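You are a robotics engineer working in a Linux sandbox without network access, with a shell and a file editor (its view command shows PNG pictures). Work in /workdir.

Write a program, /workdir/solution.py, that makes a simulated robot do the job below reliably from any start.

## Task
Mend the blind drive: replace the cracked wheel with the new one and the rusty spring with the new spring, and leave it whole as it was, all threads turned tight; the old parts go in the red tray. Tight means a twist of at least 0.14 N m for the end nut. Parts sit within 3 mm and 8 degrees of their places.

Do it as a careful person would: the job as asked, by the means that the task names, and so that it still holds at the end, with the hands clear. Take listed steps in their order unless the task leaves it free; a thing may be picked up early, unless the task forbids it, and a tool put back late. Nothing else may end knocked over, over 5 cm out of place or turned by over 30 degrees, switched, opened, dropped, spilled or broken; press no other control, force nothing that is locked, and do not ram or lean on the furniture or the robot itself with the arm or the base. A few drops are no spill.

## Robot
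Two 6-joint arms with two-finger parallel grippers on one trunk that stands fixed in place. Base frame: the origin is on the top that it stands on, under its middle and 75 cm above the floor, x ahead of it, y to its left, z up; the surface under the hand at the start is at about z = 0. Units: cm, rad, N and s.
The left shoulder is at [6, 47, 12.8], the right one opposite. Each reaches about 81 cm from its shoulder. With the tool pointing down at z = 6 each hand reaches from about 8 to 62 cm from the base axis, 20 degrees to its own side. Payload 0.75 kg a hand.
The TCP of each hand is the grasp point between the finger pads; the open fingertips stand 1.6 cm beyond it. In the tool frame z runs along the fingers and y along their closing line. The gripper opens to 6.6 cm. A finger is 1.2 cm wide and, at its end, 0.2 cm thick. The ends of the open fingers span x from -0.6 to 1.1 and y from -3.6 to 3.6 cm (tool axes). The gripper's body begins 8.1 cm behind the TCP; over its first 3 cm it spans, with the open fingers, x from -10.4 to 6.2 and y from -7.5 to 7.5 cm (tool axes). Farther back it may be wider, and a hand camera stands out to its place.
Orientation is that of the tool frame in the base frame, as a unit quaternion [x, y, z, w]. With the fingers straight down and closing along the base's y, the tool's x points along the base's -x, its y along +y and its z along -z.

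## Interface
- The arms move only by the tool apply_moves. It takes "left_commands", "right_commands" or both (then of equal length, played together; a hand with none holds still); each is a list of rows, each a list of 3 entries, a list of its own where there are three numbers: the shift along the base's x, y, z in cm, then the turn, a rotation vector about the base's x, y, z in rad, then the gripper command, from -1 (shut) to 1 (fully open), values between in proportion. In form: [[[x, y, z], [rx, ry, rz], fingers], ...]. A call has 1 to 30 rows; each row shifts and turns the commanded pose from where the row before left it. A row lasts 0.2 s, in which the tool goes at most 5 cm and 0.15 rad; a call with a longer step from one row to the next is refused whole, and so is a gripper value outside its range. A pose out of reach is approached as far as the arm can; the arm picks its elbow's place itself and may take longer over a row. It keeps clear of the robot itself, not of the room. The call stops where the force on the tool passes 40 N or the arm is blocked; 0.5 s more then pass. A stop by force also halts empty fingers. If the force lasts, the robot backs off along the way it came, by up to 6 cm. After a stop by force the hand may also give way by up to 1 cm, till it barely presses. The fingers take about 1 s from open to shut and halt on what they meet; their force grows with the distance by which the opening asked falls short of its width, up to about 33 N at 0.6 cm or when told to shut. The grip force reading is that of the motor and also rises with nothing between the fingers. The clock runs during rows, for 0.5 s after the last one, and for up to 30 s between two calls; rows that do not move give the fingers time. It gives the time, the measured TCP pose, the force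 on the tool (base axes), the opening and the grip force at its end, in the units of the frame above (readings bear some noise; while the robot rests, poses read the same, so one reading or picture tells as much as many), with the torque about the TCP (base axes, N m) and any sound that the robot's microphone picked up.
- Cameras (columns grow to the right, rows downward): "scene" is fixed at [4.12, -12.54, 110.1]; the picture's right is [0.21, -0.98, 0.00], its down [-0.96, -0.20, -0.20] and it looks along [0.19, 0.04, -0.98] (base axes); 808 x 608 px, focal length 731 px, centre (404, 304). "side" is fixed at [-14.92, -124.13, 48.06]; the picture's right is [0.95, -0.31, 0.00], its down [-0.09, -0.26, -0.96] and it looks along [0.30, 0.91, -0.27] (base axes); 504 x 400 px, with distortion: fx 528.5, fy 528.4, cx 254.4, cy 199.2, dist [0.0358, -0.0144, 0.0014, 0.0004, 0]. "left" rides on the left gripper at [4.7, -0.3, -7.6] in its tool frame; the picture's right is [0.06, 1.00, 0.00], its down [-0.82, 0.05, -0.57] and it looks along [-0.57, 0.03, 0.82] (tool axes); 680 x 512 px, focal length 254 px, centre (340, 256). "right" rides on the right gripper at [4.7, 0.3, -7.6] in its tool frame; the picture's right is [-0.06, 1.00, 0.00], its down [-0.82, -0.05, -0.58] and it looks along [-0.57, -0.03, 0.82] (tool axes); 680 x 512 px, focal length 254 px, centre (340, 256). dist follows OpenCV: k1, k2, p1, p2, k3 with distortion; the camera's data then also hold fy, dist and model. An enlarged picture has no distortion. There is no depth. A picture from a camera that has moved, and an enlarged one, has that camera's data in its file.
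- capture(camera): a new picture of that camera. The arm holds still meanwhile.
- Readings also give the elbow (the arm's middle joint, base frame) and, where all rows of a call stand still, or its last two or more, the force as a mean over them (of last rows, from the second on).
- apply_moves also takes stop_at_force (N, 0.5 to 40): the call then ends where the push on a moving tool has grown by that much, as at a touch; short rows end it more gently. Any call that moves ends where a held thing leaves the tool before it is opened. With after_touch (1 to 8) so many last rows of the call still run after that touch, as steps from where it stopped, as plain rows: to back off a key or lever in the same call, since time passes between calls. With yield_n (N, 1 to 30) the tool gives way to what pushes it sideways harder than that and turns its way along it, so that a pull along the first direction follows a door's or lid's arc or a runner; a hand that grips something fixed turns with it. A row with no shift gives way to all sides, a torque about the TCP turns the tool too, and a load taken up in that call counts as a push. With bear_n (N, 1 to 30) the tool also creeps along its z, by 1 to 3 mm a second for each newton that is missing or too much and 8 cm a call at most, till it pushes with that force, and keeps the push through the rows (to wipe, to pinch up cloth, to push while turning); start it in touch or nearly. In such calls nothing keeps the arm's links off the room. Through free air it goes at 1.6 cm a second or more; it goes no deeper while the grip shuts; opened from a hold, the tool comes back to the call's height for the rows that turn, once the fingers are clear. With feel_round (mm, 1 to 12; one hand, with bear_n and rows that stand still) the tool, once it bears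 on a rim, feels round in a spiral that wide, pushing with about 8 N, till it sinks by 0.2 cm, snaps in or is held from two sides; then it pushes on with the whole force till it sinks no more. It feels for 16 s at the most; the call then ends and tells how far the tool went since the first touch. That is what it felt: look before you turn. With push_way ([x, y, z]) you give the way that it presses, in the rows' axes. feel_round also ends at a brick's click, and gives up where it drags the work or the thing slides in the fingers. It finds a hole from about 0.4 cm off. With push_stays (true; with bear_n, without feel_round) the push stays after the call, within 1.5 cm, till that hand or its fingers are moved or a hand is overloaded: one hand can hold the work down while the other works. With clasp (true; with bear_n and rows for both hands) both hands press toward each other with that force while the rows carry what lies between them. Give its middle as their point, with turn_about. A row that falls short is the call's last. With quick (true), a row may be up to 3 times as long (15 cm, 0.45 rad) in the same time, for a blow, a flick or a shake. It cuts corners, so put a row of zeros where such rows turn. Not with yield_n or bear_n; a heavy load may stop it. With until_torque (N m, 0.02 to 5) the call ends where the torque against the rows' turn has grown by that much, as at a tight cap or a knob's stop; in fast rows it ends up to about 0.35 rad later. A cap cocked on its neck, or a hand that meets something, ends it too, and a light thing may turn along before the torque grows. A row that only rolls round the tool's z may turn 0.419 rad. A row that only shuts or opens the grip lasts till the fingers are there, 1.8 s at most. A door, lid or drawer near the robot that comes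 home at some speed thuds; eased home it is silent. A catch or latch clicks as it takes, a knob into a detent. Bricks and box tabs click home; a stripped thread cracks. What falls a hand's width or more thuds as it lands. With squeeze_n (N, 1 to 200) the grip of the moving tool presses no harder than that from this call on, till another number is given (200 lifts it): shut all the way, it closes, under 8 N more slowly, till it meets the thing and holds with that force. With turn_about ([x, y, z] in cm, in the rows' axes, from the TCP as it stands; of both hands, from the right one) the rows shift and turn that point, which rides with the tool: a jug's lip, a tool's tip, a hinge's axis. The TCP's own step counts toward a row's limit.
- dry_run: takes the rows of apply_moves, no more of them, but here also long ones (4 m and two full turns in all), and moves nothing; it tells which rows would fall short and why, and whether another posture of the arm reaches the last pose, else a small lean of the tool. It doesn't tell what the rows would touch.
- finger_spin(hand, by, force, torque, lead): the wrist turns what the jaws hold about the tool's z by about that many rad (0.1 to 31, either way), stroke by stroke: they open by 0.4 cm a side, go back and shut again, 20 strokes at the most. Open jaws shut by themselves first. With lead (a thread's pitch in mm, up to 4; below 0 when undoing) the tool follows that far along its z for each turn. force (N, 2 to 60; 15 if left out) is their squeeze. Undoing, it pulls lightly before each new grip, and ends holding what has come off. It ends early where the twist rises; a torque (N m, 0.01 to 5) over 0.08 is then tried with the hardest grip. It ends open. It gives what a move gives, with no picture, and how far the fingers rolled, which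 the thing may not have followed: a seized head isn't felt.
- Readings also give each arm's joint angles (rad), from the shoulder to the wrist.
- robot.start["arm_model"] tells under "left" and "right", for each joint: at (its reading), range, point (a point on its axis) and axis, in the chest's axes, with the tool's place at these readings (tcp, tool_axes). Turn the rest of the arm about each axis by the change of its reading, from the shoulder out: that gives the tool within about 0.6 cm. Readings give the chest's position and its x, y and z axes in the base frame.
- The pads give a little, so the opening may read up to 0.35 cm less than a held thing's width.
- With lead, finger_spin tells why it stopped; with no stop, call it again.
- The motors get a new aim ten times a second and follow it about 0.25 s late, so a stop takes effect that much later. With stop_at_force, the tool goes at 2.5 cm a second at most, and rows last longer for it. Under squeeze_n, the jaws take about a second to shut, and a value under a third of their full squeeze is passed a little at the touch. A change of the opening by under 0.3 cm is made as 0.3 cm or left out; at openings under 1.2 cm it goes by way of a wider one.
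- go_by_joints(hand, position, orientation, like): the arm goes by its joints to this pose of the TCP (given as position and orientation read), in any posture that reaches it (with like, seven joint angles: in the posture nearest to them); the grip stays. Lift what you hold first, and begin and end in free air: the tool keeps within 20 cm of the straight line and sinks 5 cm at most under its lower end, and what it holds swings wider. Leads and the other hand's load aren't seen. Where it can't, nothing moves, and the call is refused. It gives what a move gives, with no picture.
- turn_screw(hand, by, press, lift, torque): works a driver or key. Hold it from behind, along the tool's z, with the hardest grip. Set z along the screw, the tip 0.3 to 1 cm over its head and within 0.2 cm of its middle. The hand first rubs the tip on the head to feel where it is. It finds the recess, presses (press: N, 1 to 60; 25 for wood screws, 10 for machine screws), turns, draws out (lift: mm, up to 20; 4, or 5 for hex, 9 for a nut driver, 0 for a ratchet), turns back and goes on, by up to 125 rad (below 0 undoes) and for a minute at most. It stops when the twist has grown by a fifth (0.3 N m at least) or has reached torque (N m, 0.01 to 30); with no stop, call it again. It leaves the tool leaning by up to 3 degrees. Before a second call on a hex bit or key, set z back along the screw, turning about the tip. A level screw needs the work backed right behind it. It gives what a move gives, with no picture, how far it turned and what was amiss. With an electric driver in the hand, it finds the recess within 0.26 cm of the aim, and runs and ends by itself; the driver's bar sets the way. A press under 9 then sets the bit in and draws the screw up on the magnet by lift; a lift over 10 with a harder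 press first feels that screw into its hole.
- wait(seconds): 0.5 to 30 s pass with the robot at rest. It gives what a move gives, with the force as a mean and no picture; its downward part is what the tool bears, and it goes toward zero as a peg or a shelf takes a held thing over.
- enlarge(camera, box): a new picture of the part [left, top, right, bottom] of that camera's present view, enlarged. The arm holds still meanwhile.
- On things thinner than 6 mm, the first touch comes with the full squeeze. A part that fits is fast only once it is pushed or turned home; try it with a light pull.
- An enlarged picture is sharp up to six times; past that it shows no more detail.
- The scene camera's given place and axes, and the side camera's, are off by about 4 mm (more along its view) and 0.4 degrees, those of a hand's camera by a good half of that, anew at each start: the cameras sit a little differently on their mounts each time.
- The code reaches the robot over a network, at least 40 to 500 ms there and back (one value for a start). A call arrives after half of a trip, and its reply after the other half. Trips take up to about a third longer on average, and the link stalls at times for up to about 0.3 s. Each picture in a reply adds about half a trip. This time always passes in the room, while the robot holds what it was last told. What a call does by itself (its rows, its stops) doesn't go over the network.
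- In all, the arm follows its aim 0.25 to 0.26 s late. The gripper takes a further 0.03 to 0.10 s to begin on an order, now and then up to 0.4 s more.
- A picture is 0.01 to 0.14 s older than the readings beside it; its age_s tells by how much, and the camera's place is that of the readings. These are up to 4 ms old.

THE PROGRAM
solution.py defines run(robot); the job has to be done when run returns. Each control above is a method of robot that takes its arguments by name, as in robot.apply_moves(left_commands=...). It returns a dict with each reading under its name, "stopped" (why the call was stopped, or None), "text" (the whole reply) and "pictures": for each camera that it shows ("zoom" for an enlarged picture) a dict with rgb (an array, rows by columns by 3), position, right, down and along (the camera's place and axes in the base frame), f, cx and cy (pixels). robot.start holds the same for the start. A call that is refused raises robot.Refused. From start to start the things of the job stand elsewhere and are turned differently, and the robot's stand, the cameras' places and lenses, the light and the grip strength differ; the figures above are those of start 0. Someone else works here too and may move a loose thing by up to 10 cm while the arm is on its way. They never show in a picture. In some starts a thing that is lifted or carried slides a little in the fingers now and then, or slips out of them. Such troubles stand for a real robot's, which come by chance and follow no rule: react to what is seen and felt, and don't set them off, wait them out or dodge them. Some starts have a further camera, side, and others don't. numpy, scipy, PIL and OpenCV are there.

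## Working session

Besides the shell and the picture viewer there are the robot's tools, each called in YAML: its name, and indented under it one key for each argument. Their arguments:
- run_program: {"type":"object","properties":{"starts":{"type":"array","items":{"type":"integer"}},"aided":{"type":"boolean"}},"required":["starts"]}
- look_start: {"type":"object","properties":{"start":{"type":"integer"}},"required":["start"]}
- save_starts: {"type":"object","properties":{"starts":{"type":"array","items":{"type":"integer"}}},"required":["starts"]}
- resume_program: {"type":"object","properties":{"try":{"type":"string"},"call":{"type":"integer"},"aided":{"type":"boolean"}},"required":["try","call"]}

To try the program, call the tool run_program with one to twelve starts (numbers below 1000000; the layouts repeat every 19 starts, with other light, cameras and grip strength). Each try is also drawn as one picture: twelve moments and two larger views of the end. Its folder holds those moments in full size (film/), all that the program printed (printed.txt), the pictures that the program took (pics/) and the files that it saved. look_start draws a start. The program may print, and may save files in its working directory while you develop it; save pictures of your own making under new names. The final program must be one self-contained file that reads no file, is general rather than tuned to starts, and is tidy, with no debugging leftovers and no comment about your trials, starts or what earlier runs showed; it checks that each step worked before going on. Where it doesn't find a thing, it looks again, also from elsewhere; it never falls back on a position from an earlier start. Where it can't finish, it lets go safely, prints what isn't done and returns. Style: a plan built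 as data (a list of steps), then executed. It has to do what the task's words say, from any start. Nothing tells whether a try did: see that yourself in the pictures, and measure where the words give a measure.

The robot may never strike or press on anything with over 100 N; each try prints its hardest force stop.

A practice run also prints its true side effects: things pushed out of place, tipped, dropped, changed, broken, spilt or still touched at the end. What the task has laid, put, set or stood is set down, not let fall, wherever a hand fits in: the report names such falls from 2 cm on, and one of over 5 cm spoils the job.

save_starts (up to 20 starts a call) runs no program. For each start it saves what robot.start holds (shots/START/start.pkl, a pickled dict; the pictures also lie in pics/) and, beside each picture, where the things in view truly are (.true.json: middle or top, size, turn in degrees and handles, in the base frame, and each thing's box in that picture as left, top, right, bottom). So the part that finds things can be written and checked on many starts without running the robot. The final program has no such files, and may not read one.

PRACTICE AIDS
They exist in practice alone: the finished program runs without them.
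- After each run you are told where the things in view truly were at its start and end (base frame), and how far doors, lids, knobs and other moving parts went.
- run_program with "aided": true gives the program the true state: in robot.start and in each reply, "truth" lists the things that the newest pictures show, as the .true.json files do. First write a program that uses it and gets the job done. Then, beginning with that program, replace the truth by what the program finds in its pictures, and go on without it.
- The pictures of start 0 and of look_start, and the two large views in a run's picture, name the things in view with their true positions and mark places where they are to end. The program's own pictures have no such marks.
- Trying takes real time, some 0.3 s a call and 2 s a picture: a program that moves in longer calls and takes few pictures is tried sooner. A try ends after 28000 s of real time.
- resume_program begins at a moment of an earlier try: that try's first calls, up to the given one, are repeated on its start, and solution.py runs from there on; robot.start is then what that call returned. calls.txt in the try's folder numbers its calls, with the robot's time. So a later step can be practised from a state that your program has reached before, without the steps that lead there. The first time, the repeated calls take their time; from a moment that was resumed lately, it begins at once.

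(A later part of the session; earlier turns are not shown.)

View /workdir/tmp/a.png

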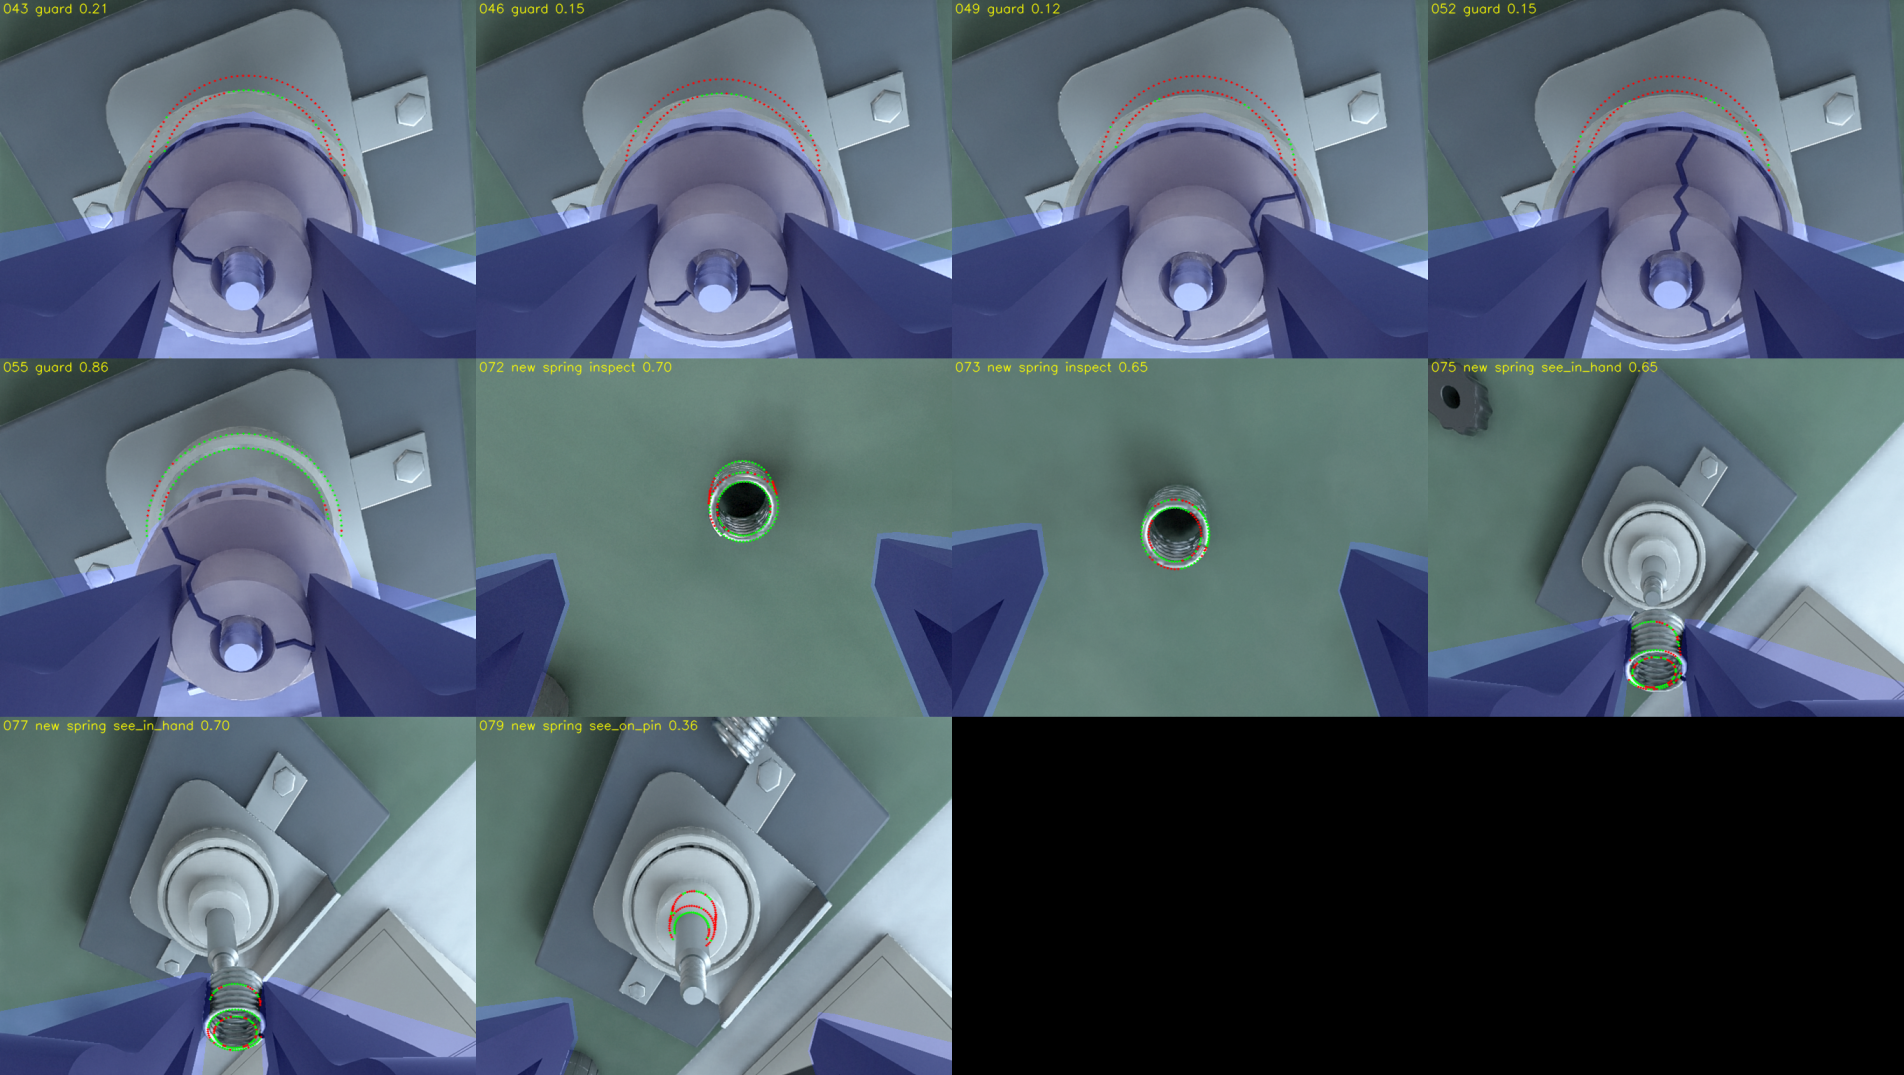

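```bash
cd /workdir && awk '/===== cracked wheel pin/,/===== cracked wheel hand/' runs/013_start19/trace.txt | cut -c1-150 | grep -v "see block" | head -120
```

```text
[185] ===== cracked wheel pin -> tray
[186] r move [ 27.74 -43.71  21.  ]  miss [ 1.7  1.  -1.6 -0.1  0.8  0. ] F [-3. -0. -2.] open 6.56
[187] l move [36.21 15.81 14.11]  miss [-2.1  2.4 -3.3  0.7  0.7  0.3] F [ 0. -1.  2.] open 6.58
[188]    see cracked wheel see_on_pin 0.74 165 at [36.23 15.78  3.36] tilt [-0.1  1.2] off [ 0.1 -0.1 -0.4 -1.2 -0.1  0. ]
[189] l move [36.22 15.79  8.58]  miss [ 0.9 -2.6 -1.2  0.   0.2  0.1] F [ 0. -1.  1.] open 4.18
[190] l move [36.22 15.79  7.38]  miss [-0.6 -0.8  0.5 -0.3 -0.1 -0.2] F [ 1. -1.  2.] open 4.18
[191] l move [36.22 15.79  6.68]  miss [ 0.2  1.1  0.  -0.2 -0.1  0. ] F [ 0. -1.  1.] open 4.18
[192] l move [36.22 15.79  6.38]  miss [-0.   0.9 -0.6  0.4  0.1  0. ] F [-3.  4.  0.] open 4.18
[193] l fingers (0,) 2.63
[194] l roll 0.90 to 0.419 went [0.7 0.1 8.3] twist 0.043 F [ 0.  1. -3.] open 2.63 False
[195] l move [36.3  15.77  8.96] touch miss [-0.6 -0.3 -3.2  0.5  0.4 -0.1] F [-1.  1. -4.] open 2.63
[196] l move [36.3  15.77 10.79] touch miss [-0.2 -0.7 -3.6  0.4  0.3  0.1] F [-1. -1. -3.] open 2.63
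[197]    see guard 0.21 22 [ 0.2  0.2 -0.  -0.   0.   0. ]
[198] l move [36.3  15.77  9.52] touch miss [-0.6 -0.4 -2.3  0.2  0.2  0. ] F [-1.  1.  2.] open 2.63
[199] l move [36.3  15.77  8.58] touch miss [-0.7 -0.6 -0.9  0.2  0.1  0. ] F [-0. -1.  2.] open 2.63
[200] l move [36.3  15.77  7.64] touch miss [-0.7 -0.5 -1.   0.1  0.1  0. ] F [ 0. -1.  2.] open 2.63
[201] l move [36.3  15.77  6.69] touch miss [-0.6 -0.8 -0.6  0.1  0.2 -0.1] F [-0.  0.  2.] open 2.63
[202] l move [36.3  15.77  6.39] touch miss [-0.7 -0.7 -0.8  0.1  0.2  0.1] F [-1.  0.  2.] open 2.63
[203] l move [36.3  15.77  6.09] touch miss [-0.7 -0.7  1.8  0.1  0.2  0.1] F [-4.  2.  7.] open 2.63
[204] l move [36.3  15.77  5.79] touch miss [-0.3 -0.9  4.8  0.1  0.1  0.1] F [-3.  2. 13.] open 2.63
[206] l fingers (4.0,) 4.03
[207] l move [36.24 15.65 13.51]  miss [ 1.9 -0.3 -1.6  0.2 -0.2  0.5] F [ 0. -0. -3.] open 4.03
[208] l fingers (5.23,) 5.23
[209] l move [36.41 15.63 16.5 ] touch miss [-0.   0.  -0.5 -0.1 -0.   0. ] F [-0.  0. -3.] open 5.23
[210] l fingers (6.6,) 6.6
[210] ===== cracked wheel pin -> tray
[211] l move [36.22 15.79 14.11]  miss [-0.6 -1.  -0.1 -0.6 -0.1  0.1] F [ 1. -1.  2.] open 6.6
[212]    see cracked wheel see_on_pin 0.72 163 at [36.28 15.73  3.38] tilt [-0.1  1.1] off [ 0.5  0.5 -0.2 -1.1 -0.2  0. ]
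[213] l move [36.26 15.76  8.58]  miss [-1.4 -0.9  0.4  0.   0.2 -0.1] F [ 0. -0.  2.] open 4.2
[214] l move [36.26 15.76  7.38]  miss [ 0.8 -0.4 -0.8  0.1  0.3  0.1] F [-0. -0.  2.] open 4.2
[215] l move [36.26 15.76  6.68]  miss [ 0.5  0.6 -0.2 -0.  -0.1  0.1] F [1. 0. 3.] open 4.2
[216] l move [36.26 15.76  6.38]  miss [ 0.8  0.6  0.3 -0.  -0.1  0.1] F [ 1. -0.  2.] open 4.2
[217] l fingers (0,) 2.68
[218] l roll 0.90 to 0.400 went [-1.3  0.6  5.8] twist 0.019 F [ 4. -5. -4.] open 2.65 False
[219] l move [36.28 15.76  8.83] touch miss [-2.   0.6 -1.4 -0.   0.3 -0.1] F [-1.  0. -4.] open 2.65
[220] l move [36.28 15.76 10.79] touch miss [-1.8  1.  -2.7 -0.1  0.4  0.1] F [-1. -0. -3.] open 2.65
[221]    see guard 0.15 14 [ 0.5 -0.   0.   0.   0.  -0. ]
[222] l move [36.28 15.76  9.58] touch miss [-1.7  0.4 -2.4  0.2  0.1 -0.4] F [-0.  0.  1.] open 2.65
[223] l move [36.28 15.76  8.61] touch miss [-1.9  0.5 -2.2  0.1  0.1 -0.3] F [-1. -2.  1.] open 2.65
[224] l move [36.28 15.76  7.65] touch miss [-2.   0.3 -1.1  0.1 -0.   0. ] F [-0. -0.  2.] open 2.65
[225] l move [36.28 15.76  6.69] touch miss [-1.9 -0.1 -1.4  0.2  0.2 -0.1] F [-1. -1.  2.] open 2.65
[226] l move [36.28 15.76  6.39] touch miss [-2.   0.1 -1.   0.   0.  -0. ] F [-0. -1.  4.] open 2.65
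[227] l move [36.28 15.76  6.09] touch miss [-1.8  0.1  1.8  0.   0.  -0.3] F [-4.  4.  6.] open 2.64
[228] l move [36.28 15.76  5.79] touch miss [-1.8 -0.1  4.4 -0.2  0.1 -0.3] F [-4.  3. 15.] open 2.64
[230] l fingers (4.0,) 4.04
[231] l move [36.14 15.64 13.51]  miss [ 0.5  0.8 -1.1  0.2 -0.2  0.2] F [ 0.  0. -2.] open 4.04
[232] l fingers (5.24,) 5.24
[233] l move [36.15 15.75 16.5 ] touch miss [-0.  -0.1 -0.1  0.  -0.1  0.2] F [ 0.  2. -3.] open 5.24
[234] l fingers (6.6,) 6.6
[234] ===== cracked wheel pin -> tray
[235] l move [36.26 15.76 14.11]  miss [-1.2  0.6 -0.9 -0.2 -0.1 -0. ] F [ 0. -1.  2.] open 6.6
[236]    see cracked wheel see_on_pin 0.86 195 at [36.32 15.73  3.37] tilt [-1.7  0.6] off [ 2.2 -0.2 -0.  -0.4 -1.8  0. ]
[237] l move [36.27 15.77  8.58]  miss [-0.2 -0.4 -0.3 -0.1 -0.1 -0.3] F [-0. -1.  2.] open 4.2
[238] l move [36.27 15.77  7.38]  miss [ 0.1 -1.  -0.8  0.1 -0.  -0.2] F [-1. -1.  2.] open 4.2
[239] l move [36.27 15.77  6.68]  miss [-0.4 -0.4 -0.4  0.   0.  -0.2] F [ 1. -1.  1.] open 4.2
[240] l move [36.27 15.77  6.38]  miss [-0.2 -0.5 -0.   0.1 -0.1 -0.2] F [ 1. -0.  1.] open 4.2
[241] l fingers (0,) 2.71
[242] l roll 0.90 to 0.409 went [-1.3  0.3  6.4] twist 0.051 F [ 1. -3. -4.] open 2.71 False
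[243] l move [36.22 15.81  8.83] touch miss [-1.1  0.3 -1.4 -0.   0.3 -0.1] F [-0. -2. -4.] open 2.71
[244] l move [36.22 15.81 10.76] touch miss [-1.4  0.3 -0.8 -0.1  0.2 -0. ] F [-1. -0. -4.] open 2.71
[245]    see guard 0.12 12 [ 0.2 -0.2  0.   0.   0.  -0. ]
[246] l move [36.22 15.81  9.69] touch miss [-1.1 -0.1 -0.5  0.2  0.4  0. ] F [ 0. -1.  3.] open 2.71
[247] l move [36.22 15.81  8.68] touch miss [-1.  -0.1 -0.2  0.1  0.5  0. ] F [-1.  1.  2.] open 2.71
[248] l move [36.22 15.81  7.67] touch miss [-1.1 -0.6 -0.3 -0.1  0.2 -0.1] F [-0. -0.  2.] open 2.71
[249] l move [36.22 15.81  6.66] touch miss [-1.3 -0.1 -0.7 -0.3  0.2 -0.2] F [-2. -0.  2.] open 2.71
[250] l move [36.22 15.81  6.36] touch miss [-1.1 -0.3 -1.1 -0.   0.2  0.1] F [-6.  4.  2.] open 2.71
[251] l move [36.22 15.81  6.06] touch miss [-1.  -0.6  1.6 -0.1  0.3 -0.3] F [-2. -1. 11.] open 2.71
[252] l move [36.22 15.81  5.76] touch miss [-0.9 -0.6  4.5 -0.1  0.3 -0.3] F [-3.  1. 10.] open 2.71
[254] l fingers (4.0,) 4.01
[255] l move [36.09 15.73 13.51]  miss [-0.4  0.7  1.5 -0.1 -0.   0.1] F [ 2. -1. -1.] open 4.01
[256] l fingers (5.21,) 5.21
[257] l move [36.08 15.78 16.5 ] touch miss [ 0.1  0.2 -0.5  0.1  0.1  0.1] F [-0.  1. -2.] open 5.21
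[258] l fingers (6.6,) 6.6
[258] ===== cracked wheel pin -> tray
[259] l move [36.27 15.77 14.11]  miss [0.6 0.5 0.8 0.  0.3 0.1] F [1. 1. 2.] open 6.6
[260]    see cracked wheel see_on_pin 0.76 171 at [36.29 15.7   3.36] tilt [-0.6  1.7] off [ 1.3  0.  -0.3 -1.5 -0.9  0. ]
[261] l move [36.27 15.76  8.58]  miss [ 0.3 -0.6 -1.3  0.1 -0.1 -0.1] F [1. 0. 2.] open 4.15
[262] l move [36.27 15.76  7.38]  miss [ 0.6 -0.3 -0.1  0.1 -0.1 -0.1] F [ 0. -1.  2.] open 4.15
[263] l move [36.27 15.76  6.68]  miss [-0.1  0.1 -0.9  0.2  0.  -0. ] F [-0. -0.  1.] open 4.15
[264] l move [36.27 15.76  6.38]  miss [-0.  -0.   0.6  0.1 -0.1 -0.1] F [ 1. -0.  2.] open 4.15
[265] l fingers (0,) 2.66
[266] l roll 0.90 to 0.414 went [-1.1  0.2  5.1] twist 0.025 F [ 3. -4. -3.] open 2.65 False
[267] l move [36.25 15.77  8.88] touch miss [-1.3 -0.1 -2.5  0.3  0.4 -0.1] F [-1.  0. -3.] open 2.65
[268] l move [36.25 15.77 10.88] touch miss [-1.1  0.3 -0.9  0.2  0.1  0.1] F [-1. -1. -3.] open 2.65
[269]    see guard 0.15 15 [ 0.3 -0.4  0.   0.   0.  -0. ]
[270] l move [36.25 15.77  9.78] touch miss [-1.2  0.5 -1.2 -0.1 -0.1 -0.2] F [ 0. -1.  2.] open 2.65
[271] l move [36.25 15.77  8.78] touch miss [-1.2  0.2 -0.   0.   0.1  0. ] F [-1.  0.  2.] open 2.65
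[272] l move [36.25 15.77  7.78] touch miss [-1.4  0.2  0.  -0.  -0.1 -0. ] F [ 0. -1.  1.] open 2.65
[273] l move [36.25 15.77  6.78] touch miss [-1.1 -0.1 -1.3  0.1  0.1  0. ] F [-2. -1.  2.] open 2.65
[274] l move [36.25 15.77  6.48] touch miss [-1.2 -0.  -0.8 -0.1 -0.   0.1] F [-1. -2.  3.] open 2.65
[275] l move [36.25 15.77  6.18] touch miss [-1.1 -0.   2.1 -0.1 -0.1 -0. ] F [-5.  3.  4.] open 2.64
[276] l move [36.25 15.77  5.88] touch miss [-1.  -0.2  4.9 -0.1 -0.1 -0. ] F [-3.  2. 13.] open 2.64
[278] l fingers (4.0,) 4.04
[279] l move [36.12 15.71 13.51]  miss [ 0.3  0.9 -0.8 -0.1 -0.3  0.3] F [ 1.  0. -2.] open 4.04
[280] l fingers (5.24,) 5.24
[281] l move [36.16 15.79 16.5 ] touch miss [-0.2  0.4  0.3 -0.2 -0.1  0.2] F [ 1. -1. -1.] open 5.24
[282] l fingers (6.6,) 6.6
[282] ===== cracked wheel pin -> tray
[283] l move [36.27 15.76 14.11]  miss [-0.3  1.   0.2 -0.1 -0.1  0. ] F [ 1. -2.  2.] open 6.6
[284]    see cracked wheel see_on_pin 0.83 186 at [36.35 15.75  3.36] tilt [-2.1  1. ] off [ 1.5 -0.  -0.6 -0.9 -2.   0. ]
[285] l move [36.3  15.78  8.58]  miss [-0.2 -0.4 -0.9 -0.1 -0.1 -0.1] F [ 0. -0.  1.] open 4.2
[286] l move [36.3  15.78  7.38]  miss [ 0.2 -0.3  0.6 -0.   0.  -0.1] F [ 1. -1.  2.] open 4.2
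[287] l move [36.3  15.78  6.68]  miss [-0.1  0.6 -0.5  0.1  0.1  0.1] F [ 1. -0.  2.] open 4.2
[288] l move [36.3  15.78  6.38]  miss [-0.2  1.  -0.8 -0.  -0.3  0. ] F [1. 0. 2.] open 4.2
[289] l fingers (0,) 2.64
[290] l roll 0.90 to 0.404 went [-1.1 -0.8  6.1] twist 0.051 F [ 2. -2. -4.] open 2.64 False
[291] l move [36.15 15.83  8.82] touch miss [-0.9  0.3 -0.9  0.2  0.  -0.2] F [-1. -1. -3.] open 2.64
[292] l move [36.15 15.83 10.77] touch miss [-0.8  0.3 -0.4  0.2 -0.1 -0. ] F [-1. -1. -2.] open 2.64
[293]    see guard 0.86 95 [-0.6 -0.  -0.1  0.  -0.1 -0. ]
[294] l move [36.15 15.83 12.62] touch miss [ 0.7 -0.4  0.5  0.1 -0.2  0. ] F [ 1. -1. -2.] open 2.64
[295] l move [36.15 15.83 14.5 ] touch miss [ 0.4  0.7  0.6  0.3 -0.1  0. ] F [-1. -0. -3.] open 2.64
[296] l move [36.15 15.83 16.39] touch miss [ 0.7  0.6 -1.1  0.  -0.3  0.1] F [ 0. -0. -3.] open 2.64
[297]    see cracked wheel see_in_hand 0.91 171 at [36.38 15.81 13.37] tilt [-0.7  0. ] off [-0.1 -0.4 -0.4 -0.1 -0.5 -0. ]
[297] ===== cracked wheel hand -> tray
```

```bash
cd /workdir && awk '/===== end nut table/,/^\[530\]/' runs/013_start19/trace.txt | cut -c1-150;  awk '/^\[562\]/,/^\[613\]/' runs/013_start19/trace.txt | cut -c1-150; tail -6 runs/013_start19/trace.txt | cut -c1-150
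```

```text
[474] ===== end nut table -> pin
[476] l move [24.49 15.81  7.  ]  miss [-1.3 -1.1  0.9  0.1  0.3 -0.1] F [-0. -0.  1.] open 6.6
[477]    see end nut inspect 0.71 177 at [23.76 15.86  0.6 ] tilt [ 0.1 -0.3] off [-7.3  0.5  2.5  0.3  0.   3.9]
[478] l move [23.76 15.86  4.33]  miss [ 1.5 -0.5  0.3 -0.2 -0.1 -0.2] F [ 0. -1.  1.] open 4.2
[479] l move [23.76 15.86  3.28]  miss [ 1.1  0.1  0.9 -0.3 -0.1  0.2] F [ 1. -1.  2.] open 4.2
[480] l move [23.76 15.86  2.68]  miss [-0.   0.6 -0.9  0.2  0.   0.2] F [1. 1. 2.] open 4.2
[481] l move [23.76 15.86  2.38]  miss [-0.3 -0.7  0.1 -0.2  0.1  0.2] F [ 1. -1.  1.] open 4.2
[482] l fingers (0,) 2.77
[483] l move [23.57 15.77  6.32]  miss [ 0.3 -0.4  0.1 -0.2 -0.3  0.4] F [-1.  0. -3.] open 2.77
[483] ===== end nut hand -> pin
[484] l move [36.39 15.65 16.45]  miss [-0.6  1.4 -1.3  0.4  0.2 -0.2] F [-4.  3. -1.] open 2.77
[485]    see block 0.94 270 at [36.3  15.86  0.61] tilt [-0.3  0.3] off [-0.3  0.9  0.1 -0.3 -0.3 -0. ]
[485]    see end nut see_in_hand 0.67 134 at [36.24 15.87 14.6 ] tilt [0.3 0.2] off [-0.2 -0.5 -0.  -0.6  0.1  0.8]
[486] l move [36.38 15.69 13.91]  miss [-0.1 -1.1 -0.1 -0.3  0.4 -0.2] F [ 1. -1.  2.] open 2.77
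[487] l move [36.38 15.69 13.31]  miss [-0.2 -0.5  0.5  0.2  0.1 -0.2] F [ 2. -0.  2.] open 2.77
[488]    see block 0.96 248 at [36.27 15.77  0.58] tilt [-0.1  0.2] off [-0.1 -0.4 -0.2 -0.2 -0.1 -0.1]
[488]    see end nut see_in_hand 0.66 131 at [36.28 15.87 11.65] tilt [ 0.3 -0.3] off [-0.1  0.2  0.4 -0.   0.3  0. ]
[489] l move [36.35 15.69 13.07]  miss [ 0.1  0.6 -0.9  0.3 -0.1  0. ] F [ 5. -4.  0.] open 2.77
[490] l move [36.35 15.69 12.87]  miss [-0.1  0.5  0.7  0.  -0.2 -0.1] F [ 3. -3.  1.] open 2.77
[491] l move [36.35 15.69 12.72]  miss [ 0.2  0.7  0.  -0.1 -0.3 -0. ] F [-1.  1.  1.] open 2.77
[492] l move [36.35 15.69 12.03] touch miss [ 0.3 -0.   4.2 -0.1 -0.3  0.1] F [-1.  0.  9.] open 2.76
[493] l fingers (0,) 2.76
[494] l move [36.35 15.69 16.5 ] touch miss [ 0.5 -0.1  0.8 -0.1 -0.2  0.1] F [ 0.  0. -2.] open 2.76
[494] ===== end nut hand -> pin
[495] l move [36.35 15.69 16.41]  miss [ 1.2 -0.2  0.9 -0.3 -0.3  0.5] F [0. 1. 1.] open 2.76
[496]    see block 0.95 285 at [36.24 15.86  0.63] tilt [0.1 0.1] off [ 0.3  0.3  0.3 -0.1  0.1  0. ]
[496]    see end nut see_in_hand 0.72 142 at [36.41 15.74 14.77] tilt [-0.5 -0.6] off [ 0.1 -0.2 -0.6  0.7 -0.1  4.6]
[497] l move [36.34 15.74 13.93]  miss [-0.3 -0.3 -0.5  0.1 -0.1 -0.1] F [ 1. -1.  1.] open 2.76
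[498] l move [36.34 15.74 13.33]  miss [ 0.4  0.1 -0.2 -0.1 -0.1 -0.1] F [ 0. -1.  0.] open 2.76
[499]    see block 0.96 250 at [36.22 15.87  0.57] tilt [-0.1  0.1] off [-0.2  0.2 -0.3 -0.1 -0.1 -0. ]
[499]    see end nut see_in_hand 0.75 147 at [36.33 15.88 11.64] tilt [0.2 0.2] off [-0.1  0.2  0.5 -0.2  0.2 -0.1]
[500] l move [36.34 15.72 13.08]  miss [ 0.9  0.5 -0.2 -0.3 -0.1  0. ] F [ 0. -0.  2.] open 2.76
[501] l move [36.34 15.72 12.88]  miss [ 0.3  0.1 -0.1 -0.2  0.  -0. ] F [0. 0. 2.] open 2.76
[502] l move [36.34 15.72 12.73]  miss [-0.4 -0.4 -0.  -0.   0.1 -0. ] F [0. 1. 2.] open 2.76
[503] l move [36.34 15.72 12.04] touch miss [-0.3 -0.3  1.2 -0.2  0.1  0.1] F [ 1. -0.  1.] open 2.76
[504] l move [36.34 15.72 11.74] touch miss [-0.7 -0.5 -0.4 -0.2  0.1 -0.1] F [1. 0. 7.] open 2.76
[505] l move [36.34 15.72 11.44] touch miss [-0.7 -0.5  2.5 -0.2  0.1 -0.1] F [-2.  3.  9.] open 2.76
[506] l move [36.34 15.72 11.14] touch miss [-0.6 -0.5  5.4 -0.2 -0.1 -0.1] F [-2.  2. 12.] open 2.76
[508] l fingers (4.0,) 3.95
[509] l move [36.35 15.58 13.51]  miss [ 0.7 -0.7  0.2 -0.2 -0.2  0.1] F [ 0.  0. -4.] open 3.95
[510] l move [36.22 15.86 14.11]  miss [-0.6 -1.1  1.1 -0.1 -0.2  0. ] F [ 4. -4.  0.] open 6.55
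[511]    see block 0.97 352 at [36.22 15.83  0.63] tilt [-0.  0.] off [-0.1 -0.3  0.3 -0.  -0.   0. ]
[511]    see end nut see_on_pin 0.77 191 at [36.18 15.88 10.15] tilt [0.3 1. ] off [ 0.3  0.8  1.4 -0.9  0.5  6.1]
[513] l move [36.21 15.84 14.11]  miss [ 0.7 -1.1 -0.6  0.1  0.2 -0.3] F [ 1. -1.  2.] open 6.55
[514]    see block 0.92 347 at [36.19 15.77  0.58] tilt [-0.1 -0.1] off [-0.3 -0.8 -0.2  0.1 -0.1  0.1]
[514]    see end nut see_on_pin 0.74 184 at [36.2  15.75  9.98] tilt [-0.4  0.7] off [ 0.4 -0.6 -1.7  0.3 -0.7  0. ]
[515] l move [36.19 15.77 13.41]  miss [ 1.2 -0.   1.   0.3  0.  -0.1] F [-1.  1.  1.] open 4.06
[516] l move [36.19 15.77 12.51]  miss [ 0.4  0.6 -1.4  0.3  0.1  0.4] F [ 1. -1.  1.] open 4.06
[517] l move [36.19 15.77 12.01]  miss [-0.9 -0.6 -1.1 -0.2  0.1 -0.2] F [-0. -0.  0.] open 4.06
[518] l move [36.19 15.77 11.81]  miss [ 0.3 -1.   0.7 -0.2 -0.3 -0.2] F [0. 0. 1.] open 4.06
[519] l fingers (0,) 2.68
[520] l move [36.25 15.74 11.69] touch miss [-0.  -0.1  0.7 -0.  -0.  -0. ] F [-0. -1. 10.] open 2.68
[521] l roll -5.57 to -2.790 went [ 0.5  0.8 -1.2] twist -0.106 F [ 0. -1.  2.] open 2.68 False
[522] l fingers (4.1,) 4.08
[523] l roll 5.60 to 2.793 went [ 0.1  1.4 -2.9] twist 0.057 F [-2.  3.  0.] open 4.08 False
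[524]    see block 0.91 301 at [36.19 15.77  0.57] tilt [-0. -0.] off [ 0.  -0.1 -0.3  0.  -0.  -0. ]
[524]    see end nut see_on_pin 0.81 202 at [36.2  15.76  9.87] tilt [-0.5  0.5] off [ 0.1  0.1 -0.1  0.2 -0.   0.9]
[525] l move [36.18 15.77 11.7 ]  miss [ 2.7  0.7  1.   0.  -0.2  0.2] F [ 1. -1. -2.] open 4.08
[526] l move [36.18 15.77 11.7 ]  miss [-0.8  0.2 -0.9  0.   0.   0. ] F [ 3. -4.  1.] open 4.08
[527] l fingers (0,) 2.76
[528] l move [36.17 15.88 11.54] touch miss [-0.1 -0.   0.7 -0.1 -0.2 -0. ] F [ 2. -1.  2.] open 2.76
[529] l roll -5.57 to -2.797 went [-0.2  0.1 -1.1] twist -0.089 F [ 4. -3. -0.] open 2.76 False
[530] l fingers (4.1,) 4.06
[562] l fingers (4.1,) 4.08
[563] l roll 5.60 to 2.786 went [ 1.3 -0.   0.1] twist 0.052 F [ 0. -0.  0.] open 4.08 False
[564]    see block 0.95 331 at [36.17 15.77  0.61] tilt [-0.  0.] off [-0.2  0.3  0.1 -0.  -0.  -0. ]
[564]    see end nut see_on_pin 0.81 181 at [36.16 15.77  9.31] tilt [-0.3  0.2] off [-0.   0.1 -0.   0.3 -0.   0.9]
[565] l move [36.16 15.77 11.14]  miss [ 1.3  0.5  2.8 -0.3 -0.1  0.2] F [-4.  4. -2.] open 4.08
[566] l move [36.16 15.77 11.14]  miss [-0.  -0.5  0.1  0.1  0.2 -0.1] F [1. 0. 2.] open 4.08
[567] l fingers (0,) 2.76
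[568] l move [36.18 15.84 11.01] touch miss [-0.  -0.   0.7 -0.   0.  -0. ] F [1. 1. 6.] open 2.76
[571] l roll -5.57 to -1.461 went [-0.1  0.1 -0.6] twist 0.152 F [ 0. -0.  2.] open 2.76 True
[572] l fingers (0,) 2.76
[573] l fingers (0,) 2.76
[574] l fingers (4.1,) 4.06
[576] l roll 2.45 to 0.994 went [-0.   0.2 -5.3] twist 0.069 F [ 2. -3.  1.] open 4.06 False
[577]    see block 0.95 294 at [36.15 15.81  0.59] tilt [-0. -0.] off [-0.1  0.3 -0.1  0.  -0.  -0.1]
[577]    see end nut see_on_pin 0.72 160 at [36.14 15.8   9.23] tilt [-0.   0.3] off [-0.1 -0.1  0.1 -0.1  0.2  0.4]
[578] l move [36.15 15.81 11.06]  miss [ 0.6  0.6 -3.6 -0.1 -0.6  0.4] F [ 1. -2. -2.] open 4.06
[579] l move [36.15 15.81 11.06]  miss [-2.3  2.2 -3.4  0.3  0.3 -0.1] F [-3.  2. -1.] open 4.06
[580] l fingers (0,) 2.7
[581] l roll -0.03 to 0.943 went [-0.1  0.1 -0. ] twist -0.246 F [-3.  1.  0.] open 2.69 False
[582] l roll -0.03 to 0.918 went [-0.1  0.   0. ] twist -0.232 F [-5.  2. -0.] open 2.69 False
[583] l roll -0.03 to 0.883 went [-0.1  0.1 -0.1] twist -0.274 F [-5.  3.  0.] open 2.69 False
[584] l roll -0.03 to 0.859 went [0.  0.1 0.1] twist -0.241 F [-6.  4.  0.] open 2.69 False
[585] l roll -0.03 to 0.825 went [ 0.3 -0.  -0. ] twist -0.280 F [-4.  1.  2.] open 2.69 False
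[586] l roll -0.03 to 0.793 went [ 0.2 -0.   0. ] twist -0.270 F [-3.  0.  3.] open 2.69 False
[587] l roll -0.03 to 0.763 went [ 0.2  0.1 -0. ] twist -0.275 F [-4.  1.  4.] open 2.68 False
[588] l roll -0.03 to 0.733 went [0.1 0.  0. ] twist -0.309 F [-3.  0.  2.] open 2.68 False
[589] l fingers (4.1,) 4.08
[590] l roll 0.27 to 0.995 went [0.5 0.5 0.2] twist 0.053 F [-1.  1.  0.] open 4.08 False
[591]    see block 0.95 292 at [36.16 15.83  0.62] tilt [-0. -0.] off [ 0.1  0.2  0.2  0.  -0.  -0.1]
[591]    see end nut see_on_pin 0.75 166 at [36.16 15.82  9.24] tilt [-0.2  0.1] off [ 0.   0.1  0.1  0.2 -0.1  1.7]
[592] l move [36.16 15.82 11.07]  miss [ 0.1  1.   1.5 -0.2 -0.1 -0.2] F [ 1. -1. -2.] open 4.08
[593] l move [36.16 15.82 11.07]  miss [-0.5 -0.8  0.  -0.1  0.  -0.2] F [-2.  3. -1.] open 4.08
[594] l fingers (0,) 2.76
[595] l roll -0.03 to 0.956 went [ 0.1  0.  -0. ] twist -0.306 F [-2.  4. -0.] open 2.76 False
[596] l roll -0.03 to 0.925 went [-0.  0.  0.] twist -0.237 F [-3.  4. -0.] open 2.76 False
[597] l roll -0.03 to 0.899 went [-0.  -0.1  0.1] twist -0.272 F [-3.  2. -0.] open 2.76 False
[598] l roll -0.03 to 0.877 went [-0.  0. -0.] twist -0.343 F [-3.  4. -0.] open 2.76 False
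[599] l roll -0.03 to 0.847 went [-0.2  0.   0. ] twist -0.354 F [-4.  4.  0.] open 2.76 False
[600] l roll -0.03 to 0.809 went [ 0.4 -0.   0. ] twist -0.258 F [-2.  2. -0.] open 2.75 False
[601] l roll -0.03 to 0.775 went [0.2 0.2 0.1] twist -0.265 F [-2.  3.  0.] open 2.74 False
[602] l roll -0.03 to 0.739 went [-0.1 -0.1 -0. ] twist -0.195 F [-2.  3.  2.] open 2.74 False
[603] l roll -0.03 to 0.711 went [ 0.2  0.1 -0.1] twist -0.159 F [-3.  4.  1.] open 2.72 False
[604] l roll -0.03 to 0.681 went [ 0.2 -0.1  0.1] twist -0.219 F [-2.  2.  0.] open 2.7 False
[605] l roll -0.03 to 0.652 went [-0.3  0.   0. ] twist -0.297 F [-2.  4. -1.] open 2.68 False
[606] l roll -0.03 to 0.632 went [ 0.2 -0.1 -0. ] twist -0.395 F [-0.  1.  2.] open 2.68 False
[607] l roll -0.03 to 0.607 went [-0.1 -0.1 -0. ] twist -0.516 F [-2.  2.  2.] open 2.69 False
[608] l fingers (4.1,) 4.09
[609] l roll -1.59 to -0.997 went [ 0.4 -0.4 -0. ] twist -0.019 F [-3.  4.  0.] open 4.09 False
[610]    see block 0.88 273 at [36.23 15.75  0.6 ] tilt [0.  0.1] off [ 0.8 -0.6 -0.  -0.1  0.  -0.2]
[610]    see end nut see_on_pin 0.76 170 at [36.23 15.76  9.21] tilt [-0.  -0.2] off [-0.   0.  -0.3  0.3  0.2 -4. ]
[611] l move [36.23 15.76 11.04]  miss [ 0.2 -0.8  0.3 -0.1 -0.1 -0.1] F [ 4. -4.  0.] open 4.09
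[612] l move [36.23 15.76 11.04]  miss [ 0.6  0.2 -0.1 -0.2  0.2  0. ] F [ 4. -4. -0.] open 4.09
[613] l fingers (0,) 2.71
[633] l roll 0.03 to -0.439 went [ 0.  -0.   0.1] twist 0.065 F [ 2. -3.  0.] open 2.68 False
[634] l fingers (3.88,) 3.88
[635] l move [36.23 16.02 16.5 ] touch miss [ 1.3  0.9 -0.5  0.2 -0.   0.4] F [ 0.  1. -3.] open 3.88
[636] l fingers (6.6,) 6.58
[637]    see block 0.94 372 at [36.22 15.84  0.64] tilt [ 0.1 -0. ] off [0.  0.7 0.4 0.  0.1 0.1]
[637]    see end nut see_on_pin 0.76 171 at [36.18 15.87  9.44] tilt [-0.  0.] off [-0.1  0.4  2.3 -0.2 -0.   2.1]
```

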